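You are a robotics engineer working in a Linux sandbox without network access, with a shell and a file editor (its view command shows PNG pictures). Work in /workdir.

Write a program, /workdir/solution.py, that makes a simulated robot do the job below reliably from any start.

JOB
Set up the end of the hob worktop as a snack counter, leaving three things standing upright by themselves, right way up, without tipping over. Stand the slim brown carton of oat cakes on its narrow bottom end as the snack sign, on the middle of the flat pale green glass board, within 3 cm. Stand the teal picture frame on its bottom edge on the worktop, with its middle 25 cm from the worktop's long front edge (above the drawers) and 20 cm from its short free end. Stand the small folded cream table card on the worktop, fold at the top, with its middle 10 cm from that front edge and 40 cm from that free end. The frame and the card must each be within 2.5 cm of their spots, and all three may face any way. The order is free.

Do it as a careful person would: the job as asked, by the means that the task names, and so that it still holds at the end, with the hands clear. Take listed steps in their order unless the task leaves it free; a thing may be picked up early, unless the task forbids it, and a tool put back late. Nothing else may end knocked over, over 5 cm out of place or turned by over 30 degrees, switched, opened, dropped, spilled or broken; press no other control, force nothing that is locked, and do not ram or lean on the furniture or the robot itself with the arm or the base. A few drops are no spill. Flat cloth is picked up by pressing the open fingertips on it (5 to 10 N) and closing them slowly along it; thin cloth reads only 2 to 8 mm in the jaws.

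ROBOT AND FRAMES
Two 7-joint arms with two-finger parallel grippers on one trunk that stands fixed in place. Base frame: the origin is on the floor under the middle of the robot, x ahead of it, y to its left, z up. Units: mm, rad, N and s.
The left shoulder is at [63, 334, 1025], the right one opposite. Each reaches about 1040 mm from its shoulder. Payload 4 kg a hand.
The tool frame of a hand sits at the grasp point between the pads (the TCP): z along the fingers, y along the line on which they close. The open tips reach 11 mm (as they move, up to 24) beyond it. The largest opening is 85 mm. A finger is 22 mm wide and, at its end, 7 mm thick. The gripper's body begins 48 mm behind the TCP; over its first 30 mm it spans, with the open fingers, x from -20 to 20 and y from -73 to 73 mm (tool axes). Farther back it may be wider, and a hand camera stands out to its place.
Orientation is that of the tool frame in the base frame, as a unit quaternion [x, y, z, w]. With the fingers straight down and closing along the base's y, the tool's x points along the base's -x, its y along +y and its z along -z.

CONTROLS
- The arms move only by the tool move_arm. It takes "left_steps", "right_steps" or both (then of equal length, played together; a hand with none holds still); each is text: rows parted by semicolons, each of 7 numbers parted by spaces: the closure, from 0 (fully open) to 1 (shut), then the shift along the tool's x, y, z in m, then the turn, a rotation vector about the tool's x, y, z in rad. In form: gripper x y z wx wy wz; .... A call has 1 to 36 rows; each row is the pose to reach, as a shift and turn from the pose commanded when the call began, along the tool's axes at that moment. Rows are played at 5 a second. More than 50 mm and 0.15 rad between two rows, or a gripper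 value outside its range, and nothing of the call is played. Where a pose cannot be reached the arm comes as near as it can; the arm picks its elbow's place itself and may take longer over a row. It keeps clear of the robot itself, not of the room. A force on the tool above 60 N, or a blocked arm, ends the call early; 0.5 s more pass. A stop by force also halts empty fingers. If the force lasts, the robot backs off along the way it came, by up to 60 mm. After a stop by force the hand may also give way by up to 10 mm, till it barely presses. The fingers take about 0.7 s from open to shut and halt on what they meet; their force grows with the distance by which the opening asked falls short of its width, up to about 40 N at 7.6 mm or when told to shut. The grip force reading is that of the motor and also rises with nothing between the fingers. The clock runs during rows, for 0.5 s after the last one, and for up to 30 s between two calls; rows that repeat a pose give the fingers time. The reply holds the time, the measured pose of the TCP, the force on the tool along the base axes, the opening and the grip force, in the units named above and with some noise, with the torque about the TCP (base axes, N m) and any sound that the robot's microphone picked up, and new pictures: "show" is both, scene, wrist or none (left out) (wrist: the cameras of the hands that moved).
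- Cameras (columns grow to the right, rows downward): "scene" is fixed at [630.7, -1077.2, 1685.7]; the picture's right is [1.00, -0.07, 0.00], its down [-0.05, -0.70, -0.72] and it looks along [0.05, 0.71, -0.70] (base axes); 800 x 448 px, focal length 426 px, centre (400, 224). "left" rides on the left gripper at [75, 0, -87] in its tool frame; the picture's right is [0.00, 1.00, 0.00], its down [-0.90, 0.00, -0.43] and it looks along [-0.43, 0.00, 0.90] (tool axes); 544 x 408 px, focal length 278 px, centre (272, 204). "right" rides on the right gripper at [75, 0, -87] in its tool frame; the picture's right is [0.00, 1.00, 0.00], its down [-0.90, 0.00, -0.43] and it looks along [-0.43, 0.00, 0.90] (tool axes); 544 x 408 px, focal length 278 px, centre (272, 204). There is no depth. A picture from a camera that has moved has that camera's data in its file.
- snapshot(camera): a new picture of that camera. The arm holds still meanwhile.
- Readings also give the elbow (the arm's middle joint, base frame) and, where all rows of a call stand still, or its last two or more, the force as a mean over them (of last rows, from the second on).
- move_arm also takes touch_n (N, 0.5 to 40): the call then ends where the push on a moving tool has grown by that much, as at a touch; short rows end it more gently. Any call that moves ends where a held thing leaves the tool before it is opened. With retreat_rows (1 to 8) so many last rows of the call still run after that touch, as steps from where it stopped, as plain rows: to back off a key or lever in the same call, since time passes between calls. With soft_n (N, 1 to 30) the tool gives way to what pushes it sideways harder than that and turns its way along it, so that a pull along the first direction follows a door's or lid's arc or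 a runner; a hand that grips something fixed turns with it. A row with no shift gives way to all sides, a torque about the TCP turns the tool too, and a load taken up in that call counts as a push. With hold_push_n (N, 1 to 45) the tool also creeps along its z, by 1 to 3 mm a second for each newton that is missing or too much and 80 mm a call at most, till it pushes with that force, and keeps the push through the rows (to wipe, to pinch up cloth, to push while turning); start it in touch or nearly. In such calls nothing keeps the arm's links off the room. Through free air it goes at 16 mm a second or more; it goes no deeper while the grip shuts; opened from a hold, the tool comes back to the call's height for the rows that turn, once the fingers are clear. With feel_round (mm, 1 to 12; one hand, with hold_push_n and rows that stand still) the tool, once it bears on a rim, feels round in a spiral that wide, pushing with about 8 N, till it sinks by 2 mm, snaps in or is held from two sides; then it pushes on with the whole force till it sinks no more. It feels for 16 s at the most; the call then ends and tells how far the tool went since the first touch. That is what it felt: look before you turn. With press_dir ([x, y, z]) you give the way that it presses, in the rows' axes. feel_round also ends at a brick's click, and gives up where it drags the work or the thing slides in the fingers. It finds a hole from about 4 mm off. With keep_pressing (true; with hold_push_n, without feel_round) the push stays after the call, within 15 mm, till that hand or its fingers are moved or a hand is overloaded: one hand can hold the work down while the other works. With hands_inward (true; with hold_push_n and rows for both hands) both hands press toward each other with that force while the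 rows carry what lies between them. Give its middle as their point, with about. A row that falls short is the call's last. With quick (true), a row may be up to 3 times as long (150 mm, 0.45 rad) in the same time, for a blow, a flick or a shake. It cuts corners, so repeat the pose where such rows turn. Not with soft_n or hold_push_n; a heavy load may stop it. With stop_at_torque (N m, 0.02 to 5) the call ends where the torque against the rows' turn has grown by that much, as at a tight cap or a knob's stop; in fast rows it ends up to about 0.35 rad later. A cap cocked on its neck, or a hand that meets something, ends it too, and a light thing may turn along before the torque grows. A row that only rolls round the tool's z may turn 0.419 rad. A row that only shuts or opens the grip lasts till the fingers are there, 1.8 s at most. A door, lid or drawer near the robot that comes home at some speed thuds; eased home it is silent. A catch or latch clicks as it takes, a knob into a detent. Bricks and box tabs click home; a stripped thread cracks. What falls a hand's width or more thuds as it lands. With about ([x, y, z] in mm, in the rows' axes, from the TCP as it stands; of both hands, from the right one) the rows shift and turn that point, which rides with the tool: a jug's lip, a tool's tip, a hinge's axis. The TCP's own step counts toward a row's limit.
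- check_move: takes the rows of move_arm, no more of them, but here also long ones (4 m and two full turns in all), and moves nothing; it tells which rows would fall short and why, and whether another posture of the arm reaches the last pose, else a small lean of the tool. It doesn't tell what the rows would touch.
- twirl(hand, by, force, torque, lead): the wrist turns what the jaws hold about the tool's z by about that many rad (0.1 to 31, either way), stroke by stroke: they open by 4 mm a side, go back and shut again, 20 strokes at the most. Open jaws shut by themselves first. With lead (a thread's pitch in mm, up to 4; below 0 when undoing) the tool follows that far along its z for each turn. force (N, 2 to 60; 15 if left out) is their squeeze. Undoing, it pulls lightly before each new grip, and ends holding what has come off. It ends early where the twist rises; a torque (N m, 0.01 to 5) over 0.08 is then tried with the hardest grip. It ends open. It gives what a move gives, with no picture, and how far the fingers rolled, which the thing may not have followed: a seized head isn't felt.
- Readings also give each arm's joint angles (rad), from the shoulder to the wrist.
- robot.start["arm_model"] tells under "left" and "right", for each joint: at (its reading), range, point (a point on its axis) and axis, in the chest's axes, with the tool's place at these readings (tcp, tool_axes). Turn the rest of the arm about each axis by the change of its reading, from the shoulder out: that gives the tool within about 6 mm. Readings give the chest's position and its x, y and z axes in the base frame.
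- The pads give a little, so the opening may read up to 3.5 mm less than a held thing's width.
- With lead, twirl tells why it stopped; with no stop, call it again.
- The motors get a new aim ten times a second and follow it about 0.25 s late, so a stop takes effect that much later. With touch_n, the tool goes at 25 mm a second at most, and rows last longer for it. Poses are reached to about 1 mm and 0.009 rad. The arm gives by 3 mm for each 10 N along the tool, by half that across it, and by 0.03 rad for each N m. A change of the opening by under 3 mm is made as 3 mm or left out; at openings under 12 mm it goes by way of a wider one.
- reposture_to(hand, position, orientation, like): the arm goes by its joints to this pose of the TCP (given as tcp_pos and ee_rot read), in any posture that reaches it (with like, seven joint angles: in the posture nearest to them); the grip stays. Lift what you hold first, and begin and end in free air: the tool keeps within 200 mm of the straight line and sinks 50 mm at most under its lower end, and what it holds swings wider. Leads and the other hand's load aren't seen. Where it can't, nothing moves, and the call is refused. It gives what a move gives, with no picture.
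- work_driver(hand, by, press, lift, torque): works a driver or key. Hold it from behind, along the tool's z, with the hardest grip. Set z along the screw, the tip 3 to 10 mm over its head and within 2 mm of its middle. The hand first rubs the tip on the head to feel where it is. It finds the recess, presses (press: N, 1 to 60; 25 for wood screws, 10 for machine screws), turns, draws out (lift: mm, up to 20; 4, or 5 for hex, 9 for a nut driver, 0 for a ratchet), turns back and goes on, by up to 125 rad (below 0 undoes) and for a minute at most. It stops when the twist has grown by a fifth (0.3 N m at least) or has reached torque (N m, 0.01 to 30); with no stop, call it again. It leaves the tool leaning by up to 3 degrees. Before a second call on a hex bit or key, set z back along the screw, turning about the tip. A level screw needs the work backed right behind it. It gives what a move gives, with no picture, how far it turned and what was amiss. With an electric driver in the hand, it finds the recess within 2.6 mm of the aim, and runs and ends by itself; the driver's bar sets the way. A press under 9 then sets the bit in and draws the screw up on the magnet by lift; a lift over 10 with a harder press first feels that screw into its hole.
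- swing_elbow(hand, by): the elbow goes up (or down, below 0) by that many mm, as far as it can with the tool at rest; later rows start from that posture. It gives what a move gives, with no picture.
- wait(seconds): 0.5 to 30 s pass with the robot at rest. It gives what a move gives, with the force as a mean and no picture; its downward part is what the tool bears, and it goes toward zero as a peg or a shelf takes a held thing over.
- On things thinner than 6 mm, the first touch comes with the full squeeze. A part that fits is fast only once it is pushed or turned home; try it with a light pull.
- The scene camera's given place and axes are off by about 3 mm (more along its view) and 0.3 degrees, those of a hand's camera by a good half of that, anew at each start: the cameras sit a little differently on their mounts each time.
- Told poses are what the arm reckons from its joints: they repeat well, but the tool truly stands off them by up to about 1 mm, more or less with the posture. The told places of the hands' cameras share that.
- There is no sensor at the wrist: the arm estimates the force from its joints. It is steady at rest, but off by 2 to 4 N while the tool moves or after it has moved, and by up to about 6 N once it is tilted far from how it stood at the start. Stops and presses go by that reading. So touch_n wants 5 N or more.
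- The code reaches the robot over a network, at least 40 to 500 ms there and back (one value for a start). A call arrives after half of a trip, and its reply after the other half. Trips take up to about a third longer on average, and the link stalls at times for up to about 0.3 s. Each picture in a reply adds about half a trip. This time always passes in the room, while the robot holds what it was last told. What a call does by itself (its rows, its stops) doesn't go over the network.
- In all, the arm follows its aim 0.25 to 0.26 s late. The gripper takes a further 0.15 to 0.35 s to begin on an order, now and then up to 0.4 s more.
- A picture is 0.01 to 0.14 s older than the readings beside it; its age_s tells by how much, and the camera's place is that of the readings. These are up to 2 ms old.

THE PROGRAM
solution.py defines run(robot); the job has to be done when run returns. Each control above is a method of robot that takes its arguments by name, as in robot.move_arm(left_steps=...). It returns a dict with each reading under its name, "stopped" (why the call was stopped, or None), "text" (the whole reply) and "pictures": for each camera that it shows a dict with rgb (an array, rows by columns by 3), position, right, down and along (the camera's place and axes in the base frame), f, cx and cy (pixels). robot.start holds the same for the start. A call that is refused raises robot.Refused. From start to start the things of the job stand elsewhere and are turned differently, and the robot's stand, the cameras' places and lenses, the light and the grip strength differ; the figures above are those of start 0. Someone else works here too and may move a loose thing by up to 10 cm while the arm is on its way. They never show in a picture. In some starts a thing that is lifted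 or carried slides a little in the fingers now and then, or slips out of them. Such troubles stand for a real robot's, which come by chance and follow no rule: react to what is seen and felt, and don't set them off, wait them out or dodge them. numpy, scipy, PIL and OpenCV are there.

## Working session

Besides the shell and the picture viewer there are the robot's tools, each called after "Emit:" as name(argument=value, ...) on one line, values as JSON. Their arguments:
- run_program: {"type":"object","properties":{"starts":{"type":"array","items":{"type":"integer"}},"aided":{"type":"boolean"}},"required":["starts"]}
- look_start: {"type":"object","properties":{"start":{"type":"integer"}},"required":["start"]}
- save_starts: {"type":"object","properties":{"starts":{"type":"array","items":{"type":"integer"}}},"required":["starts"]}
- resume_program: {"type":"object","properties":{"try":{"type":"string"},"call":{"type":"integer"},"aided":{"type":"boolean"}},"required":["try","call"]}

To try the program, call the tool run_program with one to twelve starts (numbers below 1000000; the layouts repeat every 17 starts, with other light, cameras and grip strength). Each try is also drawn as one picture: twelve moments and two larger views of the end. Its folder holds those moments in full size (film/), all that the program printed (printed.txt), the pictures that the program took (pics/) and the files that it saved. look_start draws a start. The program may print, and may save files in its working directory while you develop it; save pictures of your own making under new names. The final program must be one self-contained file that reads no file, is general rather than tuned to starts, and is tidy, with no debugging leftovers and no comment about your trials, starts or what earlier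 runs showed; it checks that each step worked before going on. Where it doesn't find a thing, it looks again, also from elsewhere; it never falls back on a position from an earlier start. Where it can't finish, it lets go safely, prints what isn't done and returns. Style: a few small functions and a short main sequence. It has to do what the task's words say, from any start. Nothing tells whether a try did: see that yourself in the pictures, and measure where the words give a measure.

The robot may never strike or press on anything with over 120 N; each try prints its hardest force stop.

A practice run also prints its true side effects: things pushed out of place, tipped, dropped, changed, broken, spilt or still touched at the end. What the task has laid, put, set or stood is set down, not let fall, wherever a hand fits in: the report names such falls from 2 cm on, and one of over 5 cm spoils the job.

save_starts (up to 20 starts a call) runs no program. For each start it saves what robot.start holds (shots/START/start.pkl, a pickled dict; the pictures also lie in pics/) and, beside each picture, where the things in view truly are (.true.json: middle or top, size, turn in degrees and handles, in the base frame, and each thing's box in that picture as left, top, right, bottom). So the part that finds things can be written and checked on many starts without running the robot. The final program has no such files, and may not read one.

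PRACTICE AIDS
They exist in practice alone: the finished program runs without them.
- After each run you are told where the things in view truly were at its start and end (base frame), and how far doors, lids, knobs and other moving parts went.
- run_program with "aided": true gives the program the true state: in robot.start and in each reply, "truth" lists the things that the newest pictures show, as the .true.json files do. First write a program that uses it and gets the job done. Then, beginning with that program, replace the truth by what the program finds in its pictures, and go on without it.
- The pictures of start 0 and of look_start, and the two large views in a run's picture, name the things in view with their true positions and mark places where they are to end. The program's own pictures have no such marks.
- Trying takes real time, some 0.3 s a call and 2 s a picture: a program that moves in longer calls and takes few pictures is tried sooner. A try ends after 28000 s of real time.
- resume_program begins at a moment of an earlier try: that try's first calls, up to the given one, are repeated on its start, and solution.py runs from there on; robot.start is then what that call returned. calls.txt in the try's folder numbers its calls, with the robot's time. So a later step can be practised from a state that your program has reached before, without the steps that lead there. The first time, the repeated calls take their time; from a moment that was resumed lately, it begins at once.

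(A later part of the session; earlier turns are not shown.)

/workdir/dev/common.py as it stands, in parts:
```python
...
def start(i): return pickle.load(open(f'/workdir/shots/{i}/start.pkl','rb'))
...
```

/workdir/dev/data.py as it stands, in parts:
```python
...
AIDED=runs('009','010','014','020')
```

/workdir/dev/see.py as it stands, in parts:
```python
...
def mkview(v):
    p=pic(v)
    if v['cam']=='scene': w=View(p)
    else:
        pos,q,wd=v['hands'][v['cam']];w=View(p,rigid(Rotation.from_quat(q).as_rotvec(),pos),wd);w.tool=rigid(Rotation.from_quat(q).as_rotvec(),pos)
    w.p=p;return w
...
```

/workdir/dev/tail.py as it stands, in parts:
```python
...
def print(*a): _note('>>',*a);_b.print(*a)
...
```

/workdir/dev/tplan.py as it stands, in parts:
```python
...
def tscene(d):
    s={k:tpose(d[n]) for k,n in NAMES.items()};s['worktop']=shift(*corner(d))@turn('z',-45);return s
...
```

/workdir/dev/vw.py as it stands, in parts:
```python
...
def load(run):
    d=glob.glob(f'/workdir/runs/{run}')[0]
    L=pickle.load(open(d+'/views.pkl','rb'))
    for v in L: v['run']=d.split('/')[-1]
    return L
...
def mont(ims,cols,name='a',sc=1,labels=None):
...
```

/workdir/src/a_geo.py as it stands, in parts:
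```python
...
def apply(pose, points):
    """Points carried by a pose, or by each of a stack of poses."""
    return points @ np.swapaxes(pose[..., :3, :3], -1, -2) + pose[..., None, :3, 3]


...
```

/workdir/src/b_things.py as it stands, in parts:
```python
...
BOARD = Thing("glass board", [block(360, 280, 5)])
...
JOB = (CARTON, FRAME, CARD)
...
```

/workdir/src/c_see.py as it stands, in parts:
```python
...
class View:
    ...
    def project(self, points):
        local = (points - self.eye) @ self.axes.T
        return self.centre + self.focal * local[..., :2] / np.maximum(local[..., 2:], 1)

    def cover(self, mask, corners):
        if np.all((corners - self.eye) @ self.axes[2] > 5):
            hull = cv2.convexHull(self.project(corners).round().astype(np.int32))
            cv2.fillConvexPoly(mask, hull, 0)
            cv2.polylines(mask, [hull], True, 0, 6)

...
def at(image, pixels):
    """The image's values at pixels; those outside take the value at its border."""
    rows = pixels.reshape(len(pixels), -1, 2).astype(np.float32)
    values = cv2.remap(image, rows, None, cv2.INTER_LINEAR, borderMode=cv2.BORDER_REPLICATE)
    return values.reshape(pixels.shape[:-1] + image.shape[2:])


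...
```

```bash
cd /workdir && cat src/a_geo.py src/b_things.py
```

```text
"""Set up the snack counter: stand the carton, the picture frame and the table card on their spots.

Poses are 4x4 matrices in the base frame (mm). A thing's own frame lies under its middle, with x
along its width and z up. The worktop's frame lies at its free front corner, with x along the front
edge and y toward the wall.
"""
import functools
import itertools
from collections import namedtuple

import cv2
import numpy as np
from scipy.spatial.transform import Rotation

TOP = 910.0                      # height of the worktop above the floor
inv = np.linalg.inv
norm = np.linalg.norm


class Trouble(Exception):
    """A step did not work; the hands are to let go and the scene is to be looked at again."""


# ---------------------------------------------------------------- geometry

def rigid(rotvec=(0, 0, 0), position=(0, 0, 0)):
    pose = np.eye(4)
    pose[:3, :3] = Rotation.from_rotvec(rotvec).as_matrix()
    pose[:3, 3] = position
    return pose


def shift(x=0.0, y=0.0, z=0.0):
    return rigid(position=(x, y, z))


def turn(axis, degrees):
    return rigid(np.eye(3)["xyz".index(axis)] * np.radians(degrees))


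def rotvec(pose):
    return Rotation.from_matrix(pose[:3, :3]).as_rotvec()


def apply(pose, points):
    """Points carried by a pose, or by each of a stack of poses."""
    return points @ np.swapaxes(pose[..., :3, :3], -1, -2) + pose[..., None, :3, 3]


def apart(a, b):
    """Distance (mm) and angle (degrees) between two poses."""
    return norm(a[:3, 3] - b[:3, 3]), np.degrees(norm(rotvec(inv(a) @ b)))


def between(a, b, mm, degrees):
    """Poses on the straight way from a to b, without a, at most so far apart."""
    distance, angle = apart(a, b)
    count = int(max(distance / mm, angle / degrees)) + 1
    step = inv(a) @ b
    return [a @ rigid(rotvec(step) * k / count, step[:3, 3] * k / count) for k in range(1, count + 1)]


def dots(a, b, spacing):
    """Evenly spread points on a line, without its ends."""
    count = max(2, round(norm(b - a) / spacing))
    return a + np.outer((np.arange(count) + 0.5) / count, b - a)


class Prism:
    """A convex solid: a counter-clockwise outline in y and z, drawn out along x."""

    def __init__(self, width, outline, middle=0):
        n = len(outline)
        self.corners = np.array([(middle + x, y, z) for x in (-width / 2, width / 2) for y, z in outline], float)
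        self.faces = [[i, (i + 1) % n, (i + 1) % n + n, i + n] for i in range(n)]
        self.faces += [list(range(n))[::-1], list(range(n, 2 * n))]
        a, b, c = self.corners[[face[:3] for face in self.faces]].transpose(1, 0, 2)
        self.normals = np.cross(b - a, c - b)
        self.normals /= norm(self.normals, axis=1, keepdims=True)
        self.offsets = (self.normals * a).sum(1)
        self.edges = [(*sorted(set(f) & set(g)), i, j)
                      for (i, f), (j, g) in itertools.combinations(enumerate(self.faces), 2)
                      if len(set(f) & set(g)) == 2]

    def distance(self, points):
        """A lower bound of each point's distance; below zero inside."""
        return (points @ self.normals.T - self.offsets).max(-1)


def block(width, depth, height):
    return Prism(width, [(-depth / 2, 0), (depth / 2, 0), (depth / 2, height), (-depth / 2, height)])


# ---------------------------------------------------------------- the things

FINGERS_DOWN = turn("x", 180)    # with the hand's camera on the +x side


class Thing:
    """Shape of a thing and how to handle it.

    planes:  (lean in degrees, y at the foot) of each plane that may lie between the pads
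    holds:   in such a plane (tilt of the fingers toward x, TCP along x, TCP height), the best first
    slant:   how far the way out of a hold bends upward from the line of the fingers
    opening: of the fingers on the way in and out
    squeeze: (opening to ask for first, least and most grip force)
    """

    def __init__(self, name, parts, planes=(), holds=(), slant=0, opening=0, squeeze=None):
        self.name, self.parts = name, parts
        self.slant, self.opening, self.squeeze = slant, opening, squeeze
        self.holds = [shift(y=foot) @ turn("x", lean) @ turn("z", end) @ shift(along, 0, height)
                      @ turn("y", -tilt) @ FINGERS_DOWN
                      for lean, foot in planes for tilt, along, height in holds for end in (0, 180)]
        self.height = max(part.corners[:, 2].max() for part in parts)
        self.shell = np.vstack([np.vstack([p.corners] + [dots(*p.corners[[a, b]], 18) for a, b, *_ in p.edges])
                                for p in parts])

    def distance(self, pose, points):
        local = apply(inv(pose), points)
        return np.min([part.distance(local) for part in self.parts], axis=0)


# The carton is taken gently by its broad faces, the frame by its top rail, and the card by the
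# faces of one leaf, with a fingertip in the tent's open end.
CARTON = Thing("oat cake carton", [block(90, 50, 170)],
               planes=[(0, 0)], holds=[(70, -31, 130), (45, -30, 155), (15, 0, 153)],
               slant=1, opening=72, squeeze=(46, 8.5, 16))
FRAME = Thing("picture frame", [Prism(124, [(22.4, 0), (35.4, 2.3), (4.5, 180), (-8.5, 177.8)]),
                                Prism(40, [(-36, 0), (22.4, 0), (4, 105)])],
              planes=[(9.8, 29)], holds=[(30, -3, 160), (15, 0, 159), (45, -15, 165)],
              slant=1, opening=34, squeeze=(7, 12, 60))
CARD = Thing("table card", [Prism(70, [(-20.5, 0), (20.5, 0), (0, 45)])],
             planes=[(24.5, 21), (-24.5, -21)], holds=[(35, -47, 34.5), (22, -46, 35), (50, -47, 32.5)],
             opening=10, squeeze=(0, 8, 60))
BOARD = Thing("glass board", [block(360, 280, 5)])
WORKTOP = Thing("worktop", [Prism(900, [(0, -30), (500, -30), (500, 0), (0, 0)], 450)])    # as far as it counts
RACK = Thing("kettle rack", [block(480, 280, 460)])
RACK_PLACE = shift(850, 465)     # on the worktop
JOB = (CARTON, FRAME, CARD)
SPOTS = {FRAME: (200, 250), CARD: (400, 100)}    # from the free end, from the front edge


def goal_of(thing, scene):
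    """The point on which the thing's middle has to stand."""
    if thing is CARTON:
        return scene[BOARD][:3, 3] + (0, 0, BOARD.height)
    return (scene["worktop"] @ shift(*SPOTS[thing]))[:3, 3]


def miss(thing, scene):
    return norm((scene[thing][:3, 3] - goal_of(thing, scene))[:2])
```

```bash
cd /workdir/dev && for f in common.py vw.py data.py see.py t_loc.py t_show.py stub_see.py tail.py tplan.py; do echo "### $f"; cat $f; done
```

```text
### common.py
import json,pickle,numpy as np
U=np.array([1,-1,0])/2**.5; V=np.array([1,1,0])/2**.5
def truth(i):
    d={}
    for c in ['scene','left','right']:
        for t in json.load(open(f'/workdir/shots/{i}/pics/000_{c}.true.json'))['things']: d[t['name']]=t
    return d
def start(i): return pickle.load(open(f'/workdir/shots/{i}/start.pkl','rb'))
def corner(d): return np.array(d['hob worktop end']['top'])-265*U-275*V
def ray(p,px):
    d=p['along']+p['right']*(px[0]-p['cx'])/p['f']+p['down']*(px[1]-p['cy'])/p['f']; return d/np.linalg.norm(d)
def tri(obs):
    A=np.zeros((3,3));b=np.zeros(3)
    for o,d in obs:
        M=np.eye(3)-np.outer(d,d);A+=M;b+=M@o
    x=np.linalg.solve(A,b)
    return x,[np.linalg.norm(np.cross(x-o,d)).round(1) for o,d in obs]
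import cv2
def proj(p,X):
    d=np.atleast_2d(X)-p['position'];z=d@p['along']
    return np.stack([p['cx']+p['f']*(d@p['right'])/z,p['cy']+p['f']*(d@p['down'])/z],-1)
def boxedges(t):
    a=np.radians(t['yaw']);R=np.array([[np.cos(a),-np.sin(a),0],[np.sin(a),np.cos(a),0],[0,0,1]])
    C=np.array([[i,j,k] for i in(-.5,.5) for j in(-.5,.5) for k in(-.5,.5)])*t['size']@R.T+t['centre']
    return [(C[a],C[b]) for a in range(8) for b in range(a) if bin(a^b).count('1')==1]
def draw(p,edges,S=2,col=(0,255,255),im=None):
    if im is None: im=cv2.resize(p['rgb'],None,fx=S,fy=S,interpolation=cv2.INTER_CUBIC)
    for a,b in edges:
        P=np.linspace(a,b,12);P=P[(P-p['position'])@p['along']>30]
        if len(P)<2: continue
        q=((proj(p,P))*S-.5)*16
        cv2.polylines(im,[np.clip(q,-1e6,1e6).astype(np.int32)],False,col,1,cv2.LINE_AA,4)
    return im
def save(n,im): cv2.imwrite(f'/workdir/v/{n}.png',im[...,::-1])
### vw.py
import pickle,glob,cv2,numpy as np,sys
def load(run):
    d=glob.glob(f'/workdir/runs/{run}')[0]
    L=pickle.load(open(d+'/views.pkl','rb'))
    for v in L: v['run']=d.split('/')[-1]
    return L
def pic(v): return {**v['picture'],'rgb':cv2.imdecode(v['picture']['rgb'],cv2.IMREAD_UNCHANGED)}
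def mont(ims,cols,name='a',sc=1,labels=None):
    ims=[im.copy() for im in ims]
    h,w=ims[0].shape[:2]
    for k,im in enumerate(ims):
        if im.shape[:2]!=(h,w):
            s=min(h/im.shape[0],w/im.shape[1]);im=cv2.resize(im,None,fx=s,fy=s,interpolation=cv2.INTER_AREA)[:h,:w]
            im=cv2.copyMakeBorder(im,0,h-im.shape[0],0,w-im.shape[1],0)
        if sc!=1: im=cv2.resize(im,None,fx=sc,fy=sc,interpolation=cv2.INTER_AREA if sc<1 else cv2.INTER_CUBIC)
        if labels: cv2.putText(im,str(labels[k]),(4,16),0,.5,(255,255,0),2)
        ims[k]=im
    while len(ims)%cols: ims.append(ims[0]*0)
    cv2.imwrite(f'/workdir/v/{name}.png',np.vstack([np.hstack(ims[i:i+cols]) for i in range(0,len(ims),cols)])[...,::-1])
### data.py
from tplan import *
from vw import *
import os
def runs(*pre): return [os.path.basename(d) for d in sorted(glob.glob('/workdir/runs/0*')) if os.path.basename(d)[:3] in pre]
AIDED=runs('009','010','014','020')
### see.py
from data import *
exec(open('/workdir/src/c_see.py').read())
def mkview(v):
    p=pic(v)
    if v['cam']=='scene': w=View(p)
    else:
        pos,q,wd=v['hands'][v['cam']];w=View(p,rigid(Rotation.from_quat(q).as_rotvec(),pos),wd);w.tool=rigid(Rotation.from_quat(q).as_rotvec(),pos)
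    w.p=p;return w
def edges_of(t,pose,view=None):
    E=[]
    for pr in t.parts:
        seen=facing(pr,pose,view.eye) if view else None
        E+=[apply(pose,pr.corners[[a,b]]) for a,b,i,j in pr.edges if view is None or seen[i] or seen[j]]
    return E
def overlay(w,items,S=1,mask=False):
    im=cv2.resize(w.p['rgb'],None,fx=S,fy=S,interpolation=cv2.INTER_CUBIC)
    if mask: m=cv2.resize(w.free,None,fx=S,fy=S,interpolation=0)==0;im[m]=im[m]//2+np.uint8([90,0,90])
    for t,pose,col in items:
        if pose is not None: draw(w.p,edges_of(t,pose,w),S,col,im)
    return im
TH={v:k for k,v in NAMES.items()}
### t_loc.py
from see import *
def perr(t,a,b):
    d=inv(b)@a;y=np.degrees(np.arctan2(d[1,0],d[0,0]));m=360 if t in(FRAME,WORKTOP) else 180
    return norm(d[:2,3]),(y+m/2)%m-m/2
def fm(L): return ' '.join(f'{b/max(a,1):.2f}/{a}' for a,b in L)
def surveys(r):
    S=[v for v in load(r) if v['phase'][0]=='survey']
    return [S[k:k+3] for k in range(0,len(S),3)]
if __name__=='__main__':
  E={}
  for r in AIDED:
    for k,S in enumerate(surveys(r)):
        if k not in(0,2,3): continue
        ws=[mkview(v) for v in S if v['cam']!='scene'];T=tscene(S[-1]['truth']);sc={'worktop':T['worktop']}
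        for t in (FRAME,CARTON,BOARD,CARD):
            t0=time.time();p=locate(t,ws,sc);sc[t]=T[t] if k and t is CARTON else p;e=perr(t,p,T[t])
            if k and t is CARTON: continue
            E.setdefault(t.name,[]).append([e[0],abs(e[1]),time.time()-t0])
            if e[0]>7 or abs(e[1])>3: print(r[-2:],k,t.name[-5:],'%.1f %.1f'%e,'E',fm(follow.last[1]),'T',fm(follow.last[2]))
  for n,e in E.items(): print(n,len(e),np.percentile(e,[50,90,100],axis=0).T.round(1).tolist())
### t_show.py
from t_loc import *
ims=[]
for r,k,t in (('010_start21',0,CARD),('010_start21',2,CARD),('020_start43',3,CARD),('010_start22',0,FRAME),('010_start24',0,CARTON)):
    S=surveys(r)[k];T=tscene(S[-1]['truth']);ws=[mkview(v) for v in S[:2]];sc={q:T[q] for q in T if q is not t and (q=='worktop' or t is CARD or q is FRAME)}
    p=locate(t,ws,sc);print(perr(t,p,T[t]),[outline_score(t,np.array([T[t],p]),[w],sc,LOOKS[t].margin) for w in ws])
    for w in ws:
        q=(proj(w.p,T[t][:3,3]+[0,0,t.height/2])[0]).astype(int);x=np.clip(q[0]-70,0,404);y=np.clip(q[1]-70,0,268)
        im=overlay(w,[(t,T[t],(0,255,255)),(t,p,(255,0,255))],2)[2*y:2*y+280,2*x:2*x+280]
        ti=LOOKS[t].tint(*w.shades)*w.free_for(t,sc);ti=np.clip(ti*(60 if t is CARD else 150)+80,0,255).astype(np.uint8)[y:y+140,x:x+140]
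        ims+=[im,np.dstack([cv2.resize(ti,None,fx=2,fy=2)]*3)]
mont(ims,4)
### stub_see.py

HELD='held'
class View:
    def __init__(self,picture,tool=None,width=None): self.picture,self.tool,self.width=picture,tool,width
def worktop_in(view): return T_worktop()
def locate(thing,views,scene): return T_pose(thing)
def follow(thing,views,guess,scene,freedom=None):
    p=T_pose(thing,guess if freedom=='held' else None)
    if p is None or apart(p,guess)[0]>15: return None
    return p
### tail.py

# ---- development wrapper: records every call, view and truth
import pickle as _pk, time as _tm, builtins as _b
_N={CARTON:'oat cakes box',FRAME:'photo frame',CARD:'table card',BOARD:'glass worktop saver'}
_T={};_LOG=[];_PH=['start']
def T_worktop():
    return shift(*_T['hob worktop end']['top'])@turn('z',-45)@shift(-265,-275)
def T_pose(thing,held=None):
    t=_T.get(_N[thing])
    if t is None or (t['tilt']>12): return None
    return shift(*t['centre'][:2],t['centre'][2]-thing.height/2 if held is not None else t['foot_top_z'][0])@turn('z',t['yaw']+(90 if thing is BOARD else 180))
def _note(*a): _b.print(*a,file=_F,flush=True)
class _Spy:
    def __init__(s,r):
        s.r=r;s.start=r.start;s.Refused=r.Refused;s.n=0;s.t=0
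        _T.update({t['name']:t for t in r.start.get('truth',[])})
    def __getattr__(s,name):
        def call(**kw):
            r=getattr(s.r,name)(**kw);s.n+=1;s.t=r.get('time',s.t)
            now={t['name']:t for t in r.get('truth',[])}
            for k,t in now.items():
                o=_T.get(k)
                if o and 'centre' in t and 'tilt' in t and (norm(np.subtract(t['centre'],o['centre']))>3 or abs(t['tilt']-o['tilt'])>2) and not (_PH[0] in('carry','set_down','grip') and k==_PH[1]):
                    _note('  CHANGED',k,np.subtract(t['centre'],o['centre']),'yaw',t['yaw'],'tilt',t['tilt'],'in',_PH,'call',s.n)
            _T.update(now)
            if r['stopped'] and _PH[0]!='set_down': _note('  STOP',s.n,_PH,r['stopped'][:110])
            if name=='check_move' and 'short' in r['text']: _note('  CHECK',r['text'][:200])
            snd=[v for k,v in r.items() if 'sound' in k]
            if snd: _note('  SOUND',s.n,snd)
            if name!='snapshot' and name!='check_move': s.last=r
            for cam,p in r['pictures'].items():
                L=getattr(s,'last',s.start);hand={h:(L[h+'_tcp_pos'],L[h+'_ee_rot'],L[h+'_grip_width']) for h in('left','right')}
                _LOG.append(dict(call=s.n,cam=cam,phase=list(_PH),hands=hand,truth=dict(_T),picture={**p,'rgb':cv2.imencode('.png',p['rgb'])[1]}))
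            return r
        return call
def _phase(name,thing=None,show=None):
    f=globals()[name]
    def g(*a,**k):
        old=list(_PH);_PH[:]=[name,_N[thing(a)] if thing else None]
        try:
            r=f(*a,**k)
            if show: _note(f'{_SPY.n} t={_SPY.t:.0f} {name}',_PH[1] or '',*show(a,r))
            return r
        finally: _PH[:]=old
    globals()[name]=g
def _err(t,scene):
    if t not in scene: return 'none'
    p=T_pose(t)
    return '?' if p is None else '%.1f'%apart(p,scene[t])[0]
def _tt(t):
    x=_T.get(_N[t]);return x and (x['tilt'],x['foot_top_z'][0]-910)
_phase('find_worktop',None,lambda a,r:[r[:3,3].round(1),np.degrees(rotvec(r)[2]).round(2)])
_phase('survey',None,lambda a,r:[f'{t.name[-5:]} {a[2][t][:2,3].round() if t in a[2] else None} e={_err(t,a[2])}' for t in(*JOB,BOARD)])
_phase('approach',lambda a:a[1].thing,lambda a,r:[a[1].key[1:],'room',round(a[1].room),'legs',len(a[1].route)-2,'e',_err(a[1].thing,a[2])])
_phase('grip',lambda a:a[1],lambda a,r:[round(a[0].opening,1),a[0].width,a[0].grip])
_phase('carry',lambda a:a[1].thing,lambda a,r:[r[1],np.round(apart(r[0],a[1].hold),1),a[0].grip,_tt(a[1].thing)])
_phase('set_down',lambda a:a[1],lambda a,r:[round(a[0].pose[2,3]-a[2][2,3],1),_tt(a[1])])
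_phase('withdraw',lambda a:a[1])
_phase('carry_out',lambda a:a[1].thing)
_run=run
def print(*a): _note('>>',*a);_b.print(*a)
def run(robot):
    global _F,_SPY
    _F=open('log.txt','w');_SPY=_Spy(robot)
    try: _run(_SPY)
    finally: _pk.dump(_LOG,open('views.pkl','wb'))
### tplan.py
import sys,time
from common import *
exec(''.join(open(f'/workdir/src/{n}.py').read() for n in ['a_geo','b_things','d_plan']))
NAMES={CARTON:'oat cakes box',FRAME:'photo frame',CARD:'table card',BOARD:'glass worktop saver'}
def tpose(t): return shift(*t['centre'][:2],t['foot_top_z'][0])@turn('z',t['yaw']+(90 if 'glass' in t['name'] else 180))
def tscene(d):
    s={k:tpose(d[n]) for k,n in NAMES.items()};s['worktop']=shift(*corner(d))@turn('z',-45);return s
if __name__=='__main__':
  for i in range(17):
    s=tscene(truth(i));t0=time.time();out=[];todo=list(JOB)
    while todo:
        m=plan_order(s,todo,set())[0]
        if not m: out.append('FAIL');break
        out.append((m.thing.name[-5:],*m.key[1:],round(m.room),len(m.route)-2));s[m.thing]=m.route[-1];todo.remove(m.thing)
    print(i,*out,round(time.time()-t0,1))
```

```bash
cd /workdir/dev && cat > t_m.py <<'E'
from see import *
L=load('020_start43')
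print(len(L))
import collections
print(collections.Counter((v['phase'][0],v['phase'][1],v['cam']) for v in L))
sel=[v for v in L if v['phase'][0]=='survey'][:2]+[v for v in L if v['phase'][0]=='find_worktop'][:1]
for n in NAMES.values():
    a=[v for v in L if v['phase'][1]==n and v['phase'][0] in('carry_out','approach')]
    if a: sel+=[a[0],a[1],a[-1]]
mont([pic(v)['rgb'] for v in sel],3,sc=.8,labels=[v['phase'][0] for v in sel])
E
python3 t_m.py; ls ../runs
```

```text
69
Counter({('carry', 'oat cakes box', 'right'): 13, ('carry', 'table card', 'right'): 13, ('carry', 'photo frame', 'right'): 12, ('approach', 'oat cakes box', 'right'): 5, ('approach', 'photo frame', 'right'): 5, ('approach', 'table card', 'right'): 5, ('survey', None, 'right'): 4, ('survey', None, 'left'): 4, ('survey', None, 'scene'): 4, ('find_worktop', None, 'left'): 1, ('carry_out', 'oat cakes box', 'right'): 1, ('carry_out', 'photo frame', 'right'): 1, ('carry_out', 'table card', 'right'): 1})
002_start14
003_start13
004_start2
005_start2
006_start104
006_start19
006_start36
006_start53
006_start70
006_start87
007_start121
007_start138
007_start155
007_start172
007_start189
007_start206
007_start223
007_start240
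007_start257
007_start274
008_start17
008_start18
008_start20
009_start17
009_start18
010_start20
010_start21
010_start22
010_start23
010_start24
010_start25
010_start26
010_start27
011_start23
012_start23
013_start26
014_start23
014_start28
014_start29
014_start291
014_start30
014_start31
014_start32
014_start33
015_start28
016_start28
017_start28
018_start28
019_start28
020_start34
020_start40
020_start43
020_start46
```

View /workdir/v/a.png

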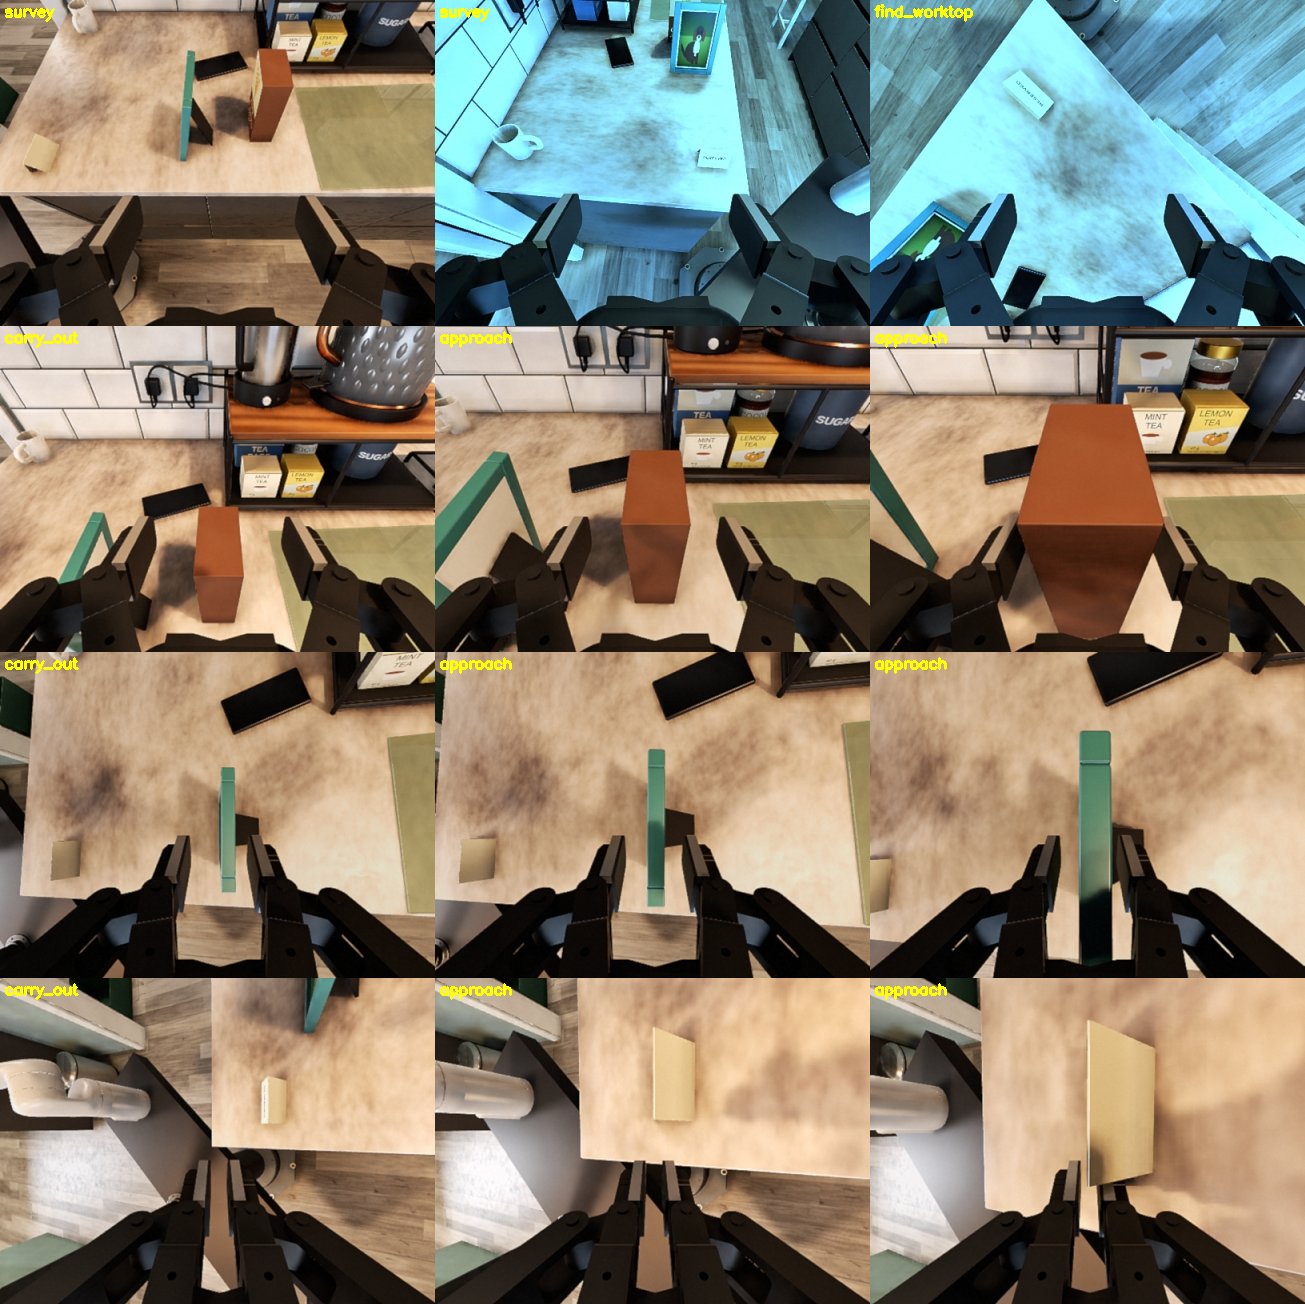

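```bash
cd /workdir/dev && cat t_glitch.py; cat > t_wb.py <<'E'
from see import *
def wtop(w,T):
    P=apply(T['worktop'],np.array([(x,y,0) for x in range(10,600,8) for y in range(10,480,8)],float))
    free=w.free.copy()
    for t in (*JOB,BOARD):
        for part in t.parts: w.cover(free,apply(T[t],part.corners))
    px=w.project(P);ok=(at(free,px)>0)&((P-w.eye)@w.axes[2]>30)
    if ok.sum()<50: return None
    return np.median(at(w.p['rgb'].astype(np.float32),px[ok]),axis=0)
for r in AIDED:
    D={}
    for v in load(r):
        if v['cam']=='scene' or v['phase'][0] in('carry',): continue
        c=wtop(mkview(v),tscene(v['truth']))
        if c is not None: D.setdefault(v['cam'],[]).append([c[1],*np.log((c[:2]+8)/(c[1:]+8))])
    print(r,*[f'{k}: n={len(a)} G {np.percentile(a,[0,50,100],axis=0)[:,0].round()} rg {np.percentile(a,[0,50,100],axis=0)[:,1].round(2)} gb {np.percentile(a,[0,50,100],axis=0)[:,2].round(2)}' for k,a in sorted(D.items())])
E
python3 t_wb.py
```

```text
from data import *
R=[];ims=[];lab=[]
for r in AIDED:
    L=load(r)
    for cam in('left','right'):
        S=[v for v in L if v['cam']==cam];X=[]
        for v in S:
            im=pic(v)['rgb'][:230].astype(np.float32);g=im.mean(2);l=np.log(im[g>=np.median(g)]+8)
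            X.append([np.median(l[:,0]-l[:,1]),np.median(l[:,1]-l[:,2]),np.median(g),np.log(cv2.Laplacian(cv2.GaussianBlur(g,(0,0),.8),cv2.CV_32F).std()),(im.min(2)>250).mean()])
        X=np.array(X);m=np.median(X,0);R.append(X)
        for v,x in zip(S,X):
            if abs(x[0]-m[0])>.13 or abs(x[1]-m[1])>.15 or not 85<x[2]<235 or x[4]>.3:
                print(r,cam,v['call'],v['phase'],x.round(2),m.round(2));ims.append(pic(v)['rgb']);lab.append((r[-2:],v['call']))
R=np.vstack(R);print(len(R));print(np.percentile(R,[0,.5,5,50,95,99.5,100],axis=0).round(2))
mont(ims[:20],5,sc=.5,labels=lab)
009_start17 left: n=5 G [187. 204. 219.] rg [0.13 0.15 0.16] gb [0.17 0.19 0.2 ] right: n=22 G [162. 193. 218.] rg [0.14 0.17 0.22] gb [0.19 0.22 0.24]
009_start18 left: n=5 G [180. 198. 209.] rg [0.1  0.1  0.12] gb [0.13 0.15 0.15] right: n=22 G [180. 193. 218.] rg [0.09 0.11 0.12] gb [0.14 0.18 0.19]
010_start20 left: n=5 G [188. 191. 212.] rg [0.12 0.13 0.15] gb [0.15 0.17 0.18] right: n=22 G [167. 192. 217.] rg [0.12 0.15 0.19] gb [0.15 0.18 0.2 ]
010_start21 left: n=5 G [179. 185. 192.] rg [0.15 0.16 0.18] gb [0.19 0.22 0.23] right: n=22 G [160. 177. 190.] rg [0.16 0.18 0.18] gb [0.22 0.24 0.25]
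010_start22 left: n=5 G [197. 205. 209.] rg [0.12 0.13 0.14] gb [0.2  0.22 0.22] right: n=22 G [174. 193. 244.] rg [0.04 0.16 0.17] gb [0.16 0.23 0.25]
010_start23 left: n=9 G [172. 196. 219.] rg [0.12 0.12 0.15] gb [0.16 0.16 0.18] right: n=50 G [130. 158. 189.] rg [0.17 0.2  0.24] gb [0.18 0.22 0.24]
010_start24 left: n=5 G [200. 201. 226.] rg [0.1  0.12 0.12] gb [0.13 0.13 0.14] right: n=22 G [157. 175. 194.] rg [0.08 0.11 0.13] gb [0.1  0.13 0.16]
010_start25 left: n=5 G [164. 176. 178.] rg [0.16 0.18 0.19] gb [0.24 0.25 0.25] right: n=22 G [160. 186. 218.] rg [0.14 0.2  0.22] gb [0.27 0.27 0.29]
010_start26 left: n=6 G [199. 207. 211.] rg [0.15 0.15 0.16] gb [0.15 0.15 0.16] right: n=29 G [162. 185. 206.] rg [0.12 0.15 0.16] gb [0.12 0.15 0.17]
010_start27 left: n=5 G [189. 200. 211.] rg [0.14 0.15 0.17] gb [0.17 0.18 0.19] right: n=22 G [148. 174. 222.] rg [0.13 0.18 0.2 ] gb [0.19 0.22 0.25]
014_start23 left: n=5 G [173. 206. 213.] rg [0.12 0.13 0.15] gb [0.16 0.17 0.18] right: n=22 G [125. 158. 175.] rg [0.17 0.2  0.24] gb [0.18 0.23 0.24]
014_start28 left: n=7 G [184. 189. 215.] rg [0.15 0.15 0.17] gb [0.21 0.21 0.23] right: n=36 G [150. 173. 190.] rg [0.14 0.16 0.18] gb [0.19 0.22 0.23]
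014_start29 left: n=5 G [166. 189. 198.] rg [0.19 0.2  0.22] gb [0.22 0.24 0.24] right: n=22 G [138. 167. 193.] rg [0.21 0.23 0.29] gb [0.22 0.23 0.24]
014_start291 left: n=5 G [194. 202. 216.] rg [0.11 0.12 0.13] gb [0.14 0.16 0.17] right: n=22 G [178. 191. 213.] rg [0.15 0.18 0.18] gb [0.16 0.21 0.23]
014_start30 left: n=6 G [202. 206. 210.] rg [0.09 0.1  0.11] gb [0.14 0.15 0.16] right: n=29 G [179. 197. 217.] rg [0.08 0.11 0.13] gb [0.12 0.15 0.18]
014_start31 left: n=5 G [190. 203. 213.] rg [0.13 0.14 0.16] gb [0.15 0.16 0.18] right: n=22 G [179. 197. 213.] rg [0.17 0.18 0.19] gb [0.2  0.22 0.22]
014_start32 left: n=5 G [178. 183. 197.] rg [0.18 0.19 0.21] gb [0.18 0.2  0.21] right: n=22 G [192. 215. 236.] rg [0.07 0.16 0.21] gb [0.18 0.21 0.22]
014_start33 left: n=6 G [196. 208. 230.] rg [0.1  0.13 0.15] gb [0.16 0.18 0.2 ] right: n=29 G [191. 210. 244.] rg [0.04 0.16 0.18] gb [0.17 0.19 0.2 ]
020_start34 left: n=6 G [141. 158. 179.] rg [0.15 0.17 0.18] gb [0.19 0.21 0.22] right: n=29 G [125. 148. 168.] rg [0.16 0.19 0.21] gb [0.17 0.2  0.22]
020_start40 left: n=5 G [190. 203. 211.] rg [0.11 0.12 0.13] gb [0.14 0.16 0.16] right: n=22 G [159. 175. 186.] rg [0.11 0.13 0.14] gb [0.16 0.21 0.22]
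020_start43 left: n=5 G [209. 221. 226.] rg [-0.43 -0.43 -0.43] gb [-0.11 -0.11 -0.1 ] right: n=22 G [153. 176. 197.] rg [0.16 0.17 0.18] gb [0.2  0.22 0.24]
020_start46 left: n=6 G [185. 195. 213.] rg [0.11 0.12 0.14] gb [0.14 0.15 0.17] right: n=27 G [150. 167. 199.] rg [0.15 0.17 0.2 ] gb [0.18 0.21 0.23]
```

Emit:
save_starts(starts=[43,1000,1001,1002,1003,1004,1005,1006,1007,1008,1009,1010,1011,1012,1013,1014,1015,1016,1017,1018])

```text
shots/43: start.pkl, pics/000_scene.true.json, pics/000_right.true.json, pics/000_left.true.json
shots/1000: start.pkl, pics/000_scene.true.json, pics/000_right.true.json, pics/000_left.true.json
shots/1001: start.pkl, pics/000_scene.true.json, pics/000_right.true.json, pics/000_left.true.json
shots/1002: start.pkl, pics/000_scene.true.json, pics/000_right.true.json, pics/000_left.true.json
shots/1003: start.pkl, pics/000_scene.true.json, pics/000_right.true.json, pics/000_left.true.json
shots/1004: start.pkl, pics/000_scene.true.json, pics/000_right.true.json, pics/000_left.true.json
shots/1005: start.pkl, pics/000_scene.true.json, pics/000_right.true.json, pics/000_left.true.json
shots/1006: start.pkl, pics/000_scene.true.json, pics/000_right.true.json, pics/000_left.true.json
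shots/1007: start.pkl, pics/000_scene.true.json, pics/000_right.true.json, pics/000_left.true.json
shots/1008: start.pkl, pics/000_scene.true.json, pics/000_right.true.json, pics/000_left.true.json
shots/1009: start.pkl, pics/000_scene.true.json, pics/000_right.true.json, pics/000_left.true.json
shots/1010: start.pkl, pics/000_scene.true.json, pics/000_right.true.json, pics/000_left.true.json
shots/1011: start.pkl, pics/000_scene.true.json, pics/000_right.true.json, pics/000_left.true.json
shots/1012: start.pkl, pics/000_scene.true.json, pics/000_right.true.json, pics/000_left.true.json
shots/1013: start.pkl, pics/000_scene.true.json, pics/000_right.true.json, pics/000_left.true.json
shots/1014: start.pkl, pics/000_scene.true.json, pics/000_right.true.json, pics/000_left.true.json
shots/1015: start.pkl, pics/000_scene.true.json, pics/000_right.true.json, pics/000_left.true.json
shots/1016: start.pkl, pics/000_scene.true.json, pics/000_right.true.json, pics/000_left.true.json
shots/1017: start.pkl, pics/000_scene.true.json, pics/000_right.true.json, pics/000_left.true.json
shots/1018: start.pkl, pics/000_scene.true.json, pics/000_right.true.json, pics/000_left.true.json
```

Emit:
save_starts(starts=[1019,1020,1021,1022,1023,1024,1025,1026,1027,1028,1029,1030,1031,1032,1033,1034,1035,1036,1037,1038])

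```text
shots/1019: start.pkl, pics/000_scene.true.json, pics/000_right.true.json, pics/000_left.true.json
shots/1020: start.pkl, pics/000_scene.true.json, pics/000_right.true.json, pics/000_left.true.json
shots/1021: start.pkl, pics/000_scene.true.json, pics/000_right.true.json, pics/000_left.true.json
shots/1022: start.pkl, pics/000_scene.true.json, pics/000_right.true.json, pics/000_left.true.json
shots/1023: start.pkl, pics/000_scene.true.json, pics/000_right.true.json, pics/000_left.true.json
shots/1024: start.pkl, pics/000_scene.true.json, pics/000_right.true.json, pics/000_left.true.json
shots/1025: start.pkl, pics/000_scene.true.json, pics/000_right.true.json, pics/000_left.true.json
shots/1026: start.pkl, pics/000_scene.true.json, pics/000_right.true.json, pics/000_left.true.json
shots/1027: start.pkl, pics/000_scene.true.json, pics/000_right.true.json, pics/000_left.true.json
shots/1028: start.pkl, pics/000_scene.true.json, pics/000_right.true.json, pics/000_left.true.json
shots/1029: start.pkl, pics/000_scene.true.json, pics/000_right.true.json, pics/000_left.true.json
shots/1030: start.pkl, pics/000_scene.true.json, pics/000_right.true.json, pics/000_left.true.json
shots/1031: start.pkl, pics/000_scene.true.json, pics/000_right.true.json, pics/000_left.true.json
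shots/1032: start.pkl, pics/000_scene.true.json, pics/000_right.true.json, pics/000_left.true.json
shots/1033: start.pkl, pics/000_scene.true.json, pics/000_right.true.json, pics/000_left.true.json
shots/1034: start.pkl, pics/000_scene.true.json, pics/000_right.true.json, pics/000_left.true.json
shots/1035: start.pkl, pics/000_scene.true.json, pics/000_right.true.json, pics/000_left.true.json
shots/1036: start.pkl, pics/000_scene.true.json, pics/000_right.true.json, pics/000_left.true.json
shots/1037: start.pkl, pics/000_scene.true.json, pics/000_right.true.json, pics/000_left.true.json
shots/1038: start.pkl, pics/000_scene.true.json, pics/000_right.true.json, pics/000_left.true.json
```

```bash
cd /workdir/dev && cat > t_m.py <<'E'
from see import *
ids=sorted(int(x) for x in os.listdir('/workdir/shots'))
ids=[i for i in ids if i>16]
for cam in ('left','right'):
    mont([start(i)['pictures'][cam]['rgb'] for i in ids],7,name=cam,sc=.36,labels=ids)
E
python3 t_m.py
```

```text
(no output)
```

View /workdir/v/left.png

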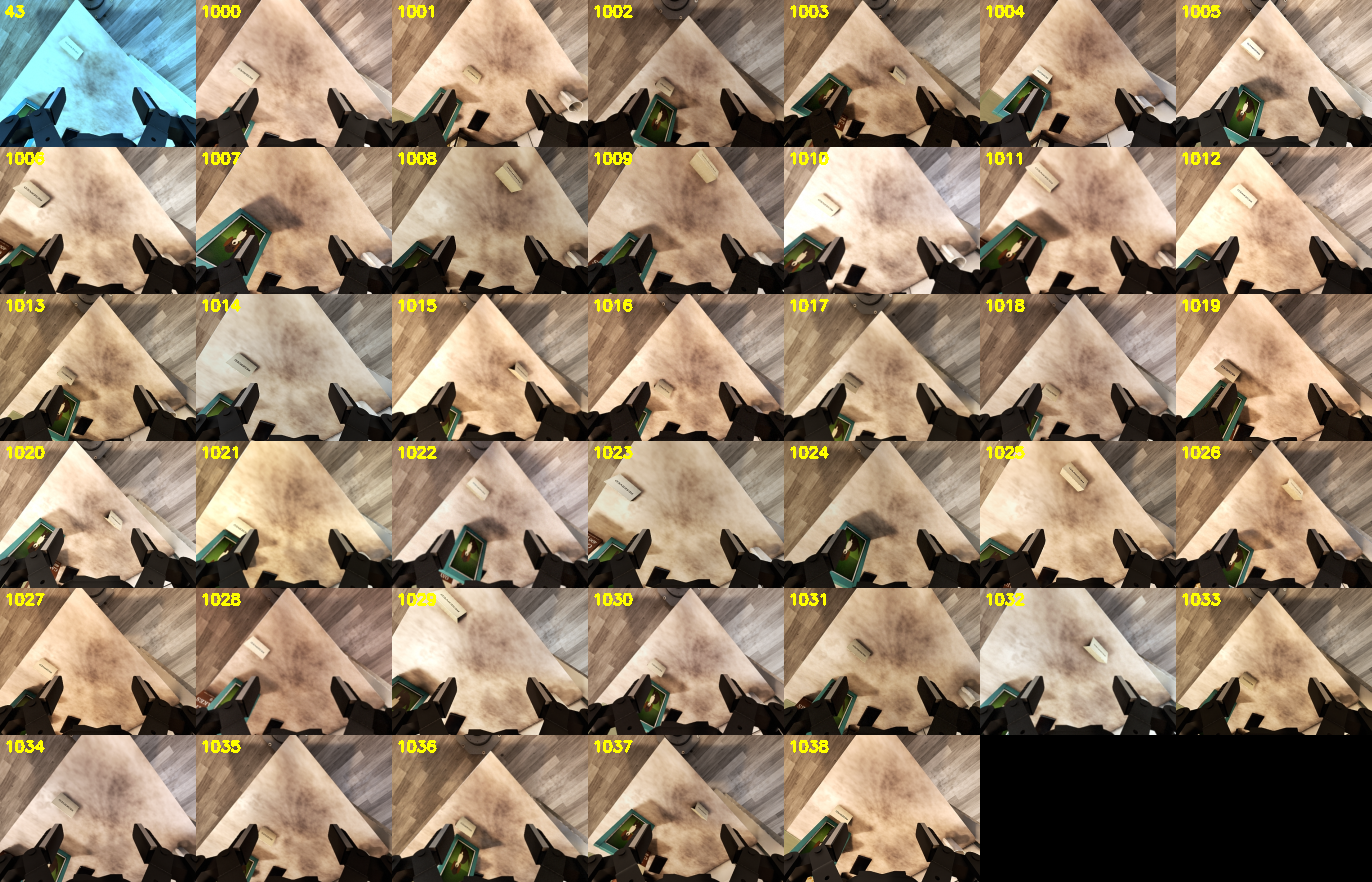

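View /workdir/v/right.png

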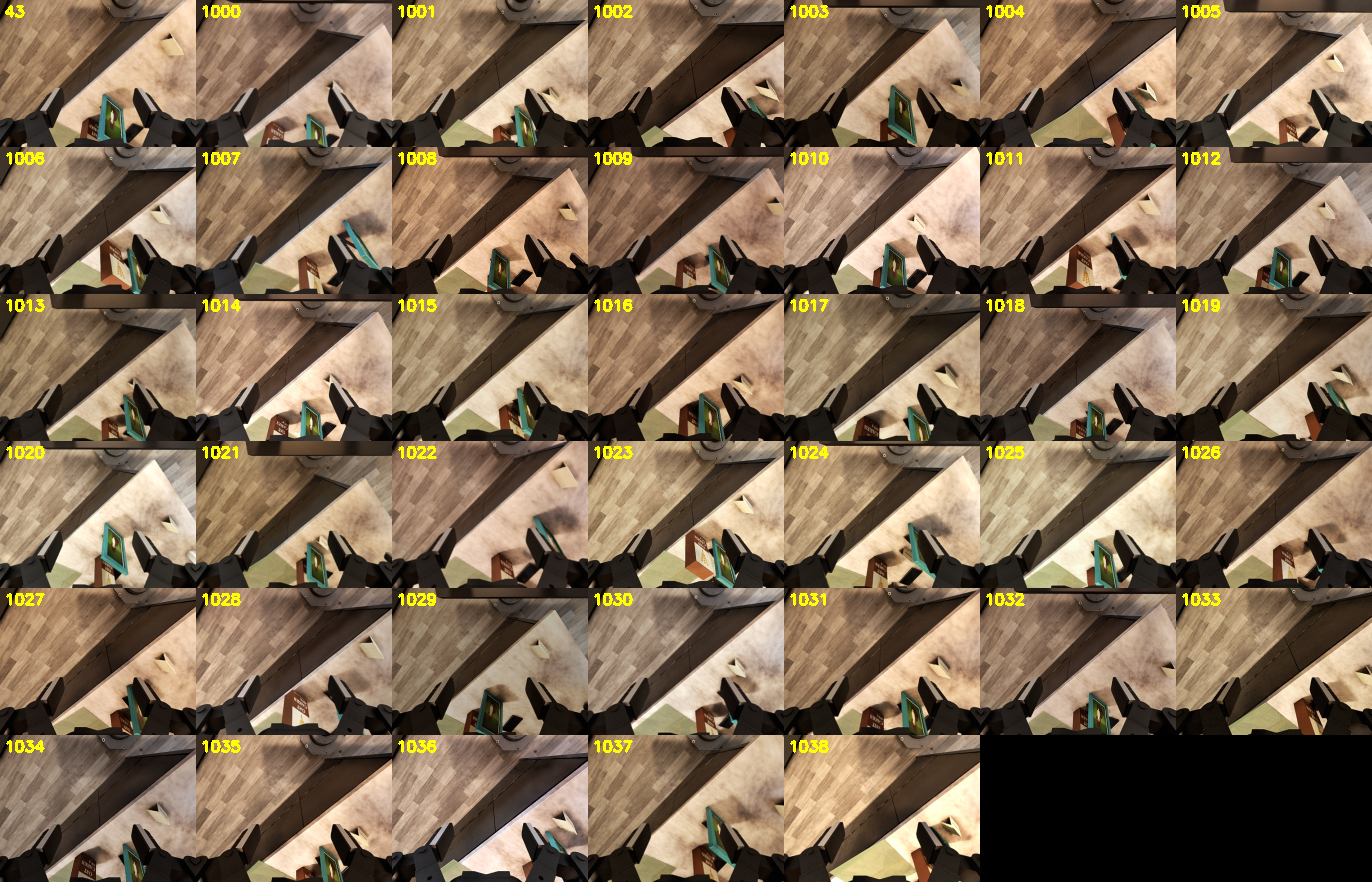

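```bash
cd /workdir; grep -H CHANGED runs/0*/log.txt | cut -c1-200 | head -40; cat runs/020_start46/log.txt
```

```text
runs/008_start20/log.txt:  CHANGED oat cakes box [ -7.  -2. -22.] yaw -134.0 tilt 0 in ['withdraw', 'oat cakes box'] call 40
runs/014_start33/log.txt:  CHANGED oat cakes box [-5. -3. -3.] yaw -156.0 tilt 0 in ['withdraw', 'oat cakes box'] call 86
runs/020_start46/log.txt:  CHANGED table card [61. 34.  0.] yaw -134.0 tilt 0 in ['approach', 'table card'] call 114
3 t=2 find_worktop  [219.2  77.9 910. ] -45.0
9 t=16 survey  arton [ 735. -157.] e=0.0 frame [ 653. -101.] e=0.0  card [461. 201.] e=0.0 board [ 937. -392.] e=0.0
23 t=33 approach oat cakes box ('right', 0, -20) room 15 legs 1 e 0.0
24 t=35 grip oat cakes box 46.0 48.4 10.6
51 t=56 carry oat cakes box True [0.4 0.2] 10.4 (0, 17.0)
52 t=59 set_down oat cakes box 0.0 (0, 5.0)
60 t=68 survey  arton [ 938. -393.] e=0.0 frame [ 653. -101.] e=0.0  card [461. 201.] e=0.0 board [ 937. -392.] e=0.0
74 t=87 approach photo frame ('right', 0, 0) room 15 legs 1 e 0.0
75 t=89 grip photo frame 7.0 13.6 27.8
96 t=105 carry photo frame True [2.3 0.6] 26.9 (1, 16.0)
97 t=108 set_down photo frame 0.8 (1, 0.0)
105 t=121 survey  arton [ 938. -393.] e=0.0 frame [538. 111.] e=0.0  card [461. 201.] e=0.0 board [ 937. -392.] e=0.0
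  CHANGED table card [61. 34.  0.] yaw -134.0 tilt 0 in ['approach', 'table card'] call 114
>> the table card is no longer where it was
122 t=144 survey  arton [ 938. -393.] e=0.0 frame [538. 111.] e=0.0  card [522. 235.] e=0.0 board [ 937. -392.] e=0.0
136 t=167 approach table card ('right', 6, 35) room 14 legs 2 e 0.0
137 t=168 grip table card 0.0 1.2 31.1
180 t=203 carry table card True [1.  0.6] 32.0 (0, 18.0)
181 t=204 set_down table card 0.1 (0, 0.0)
189 t=226 survey  arton [ 938. -393.] e=0.0 frame [538. 111.] e=0.0  card [ 571. -134.] e=0.0 board [ 937. -392.] e=0.0
>> not done: []
```

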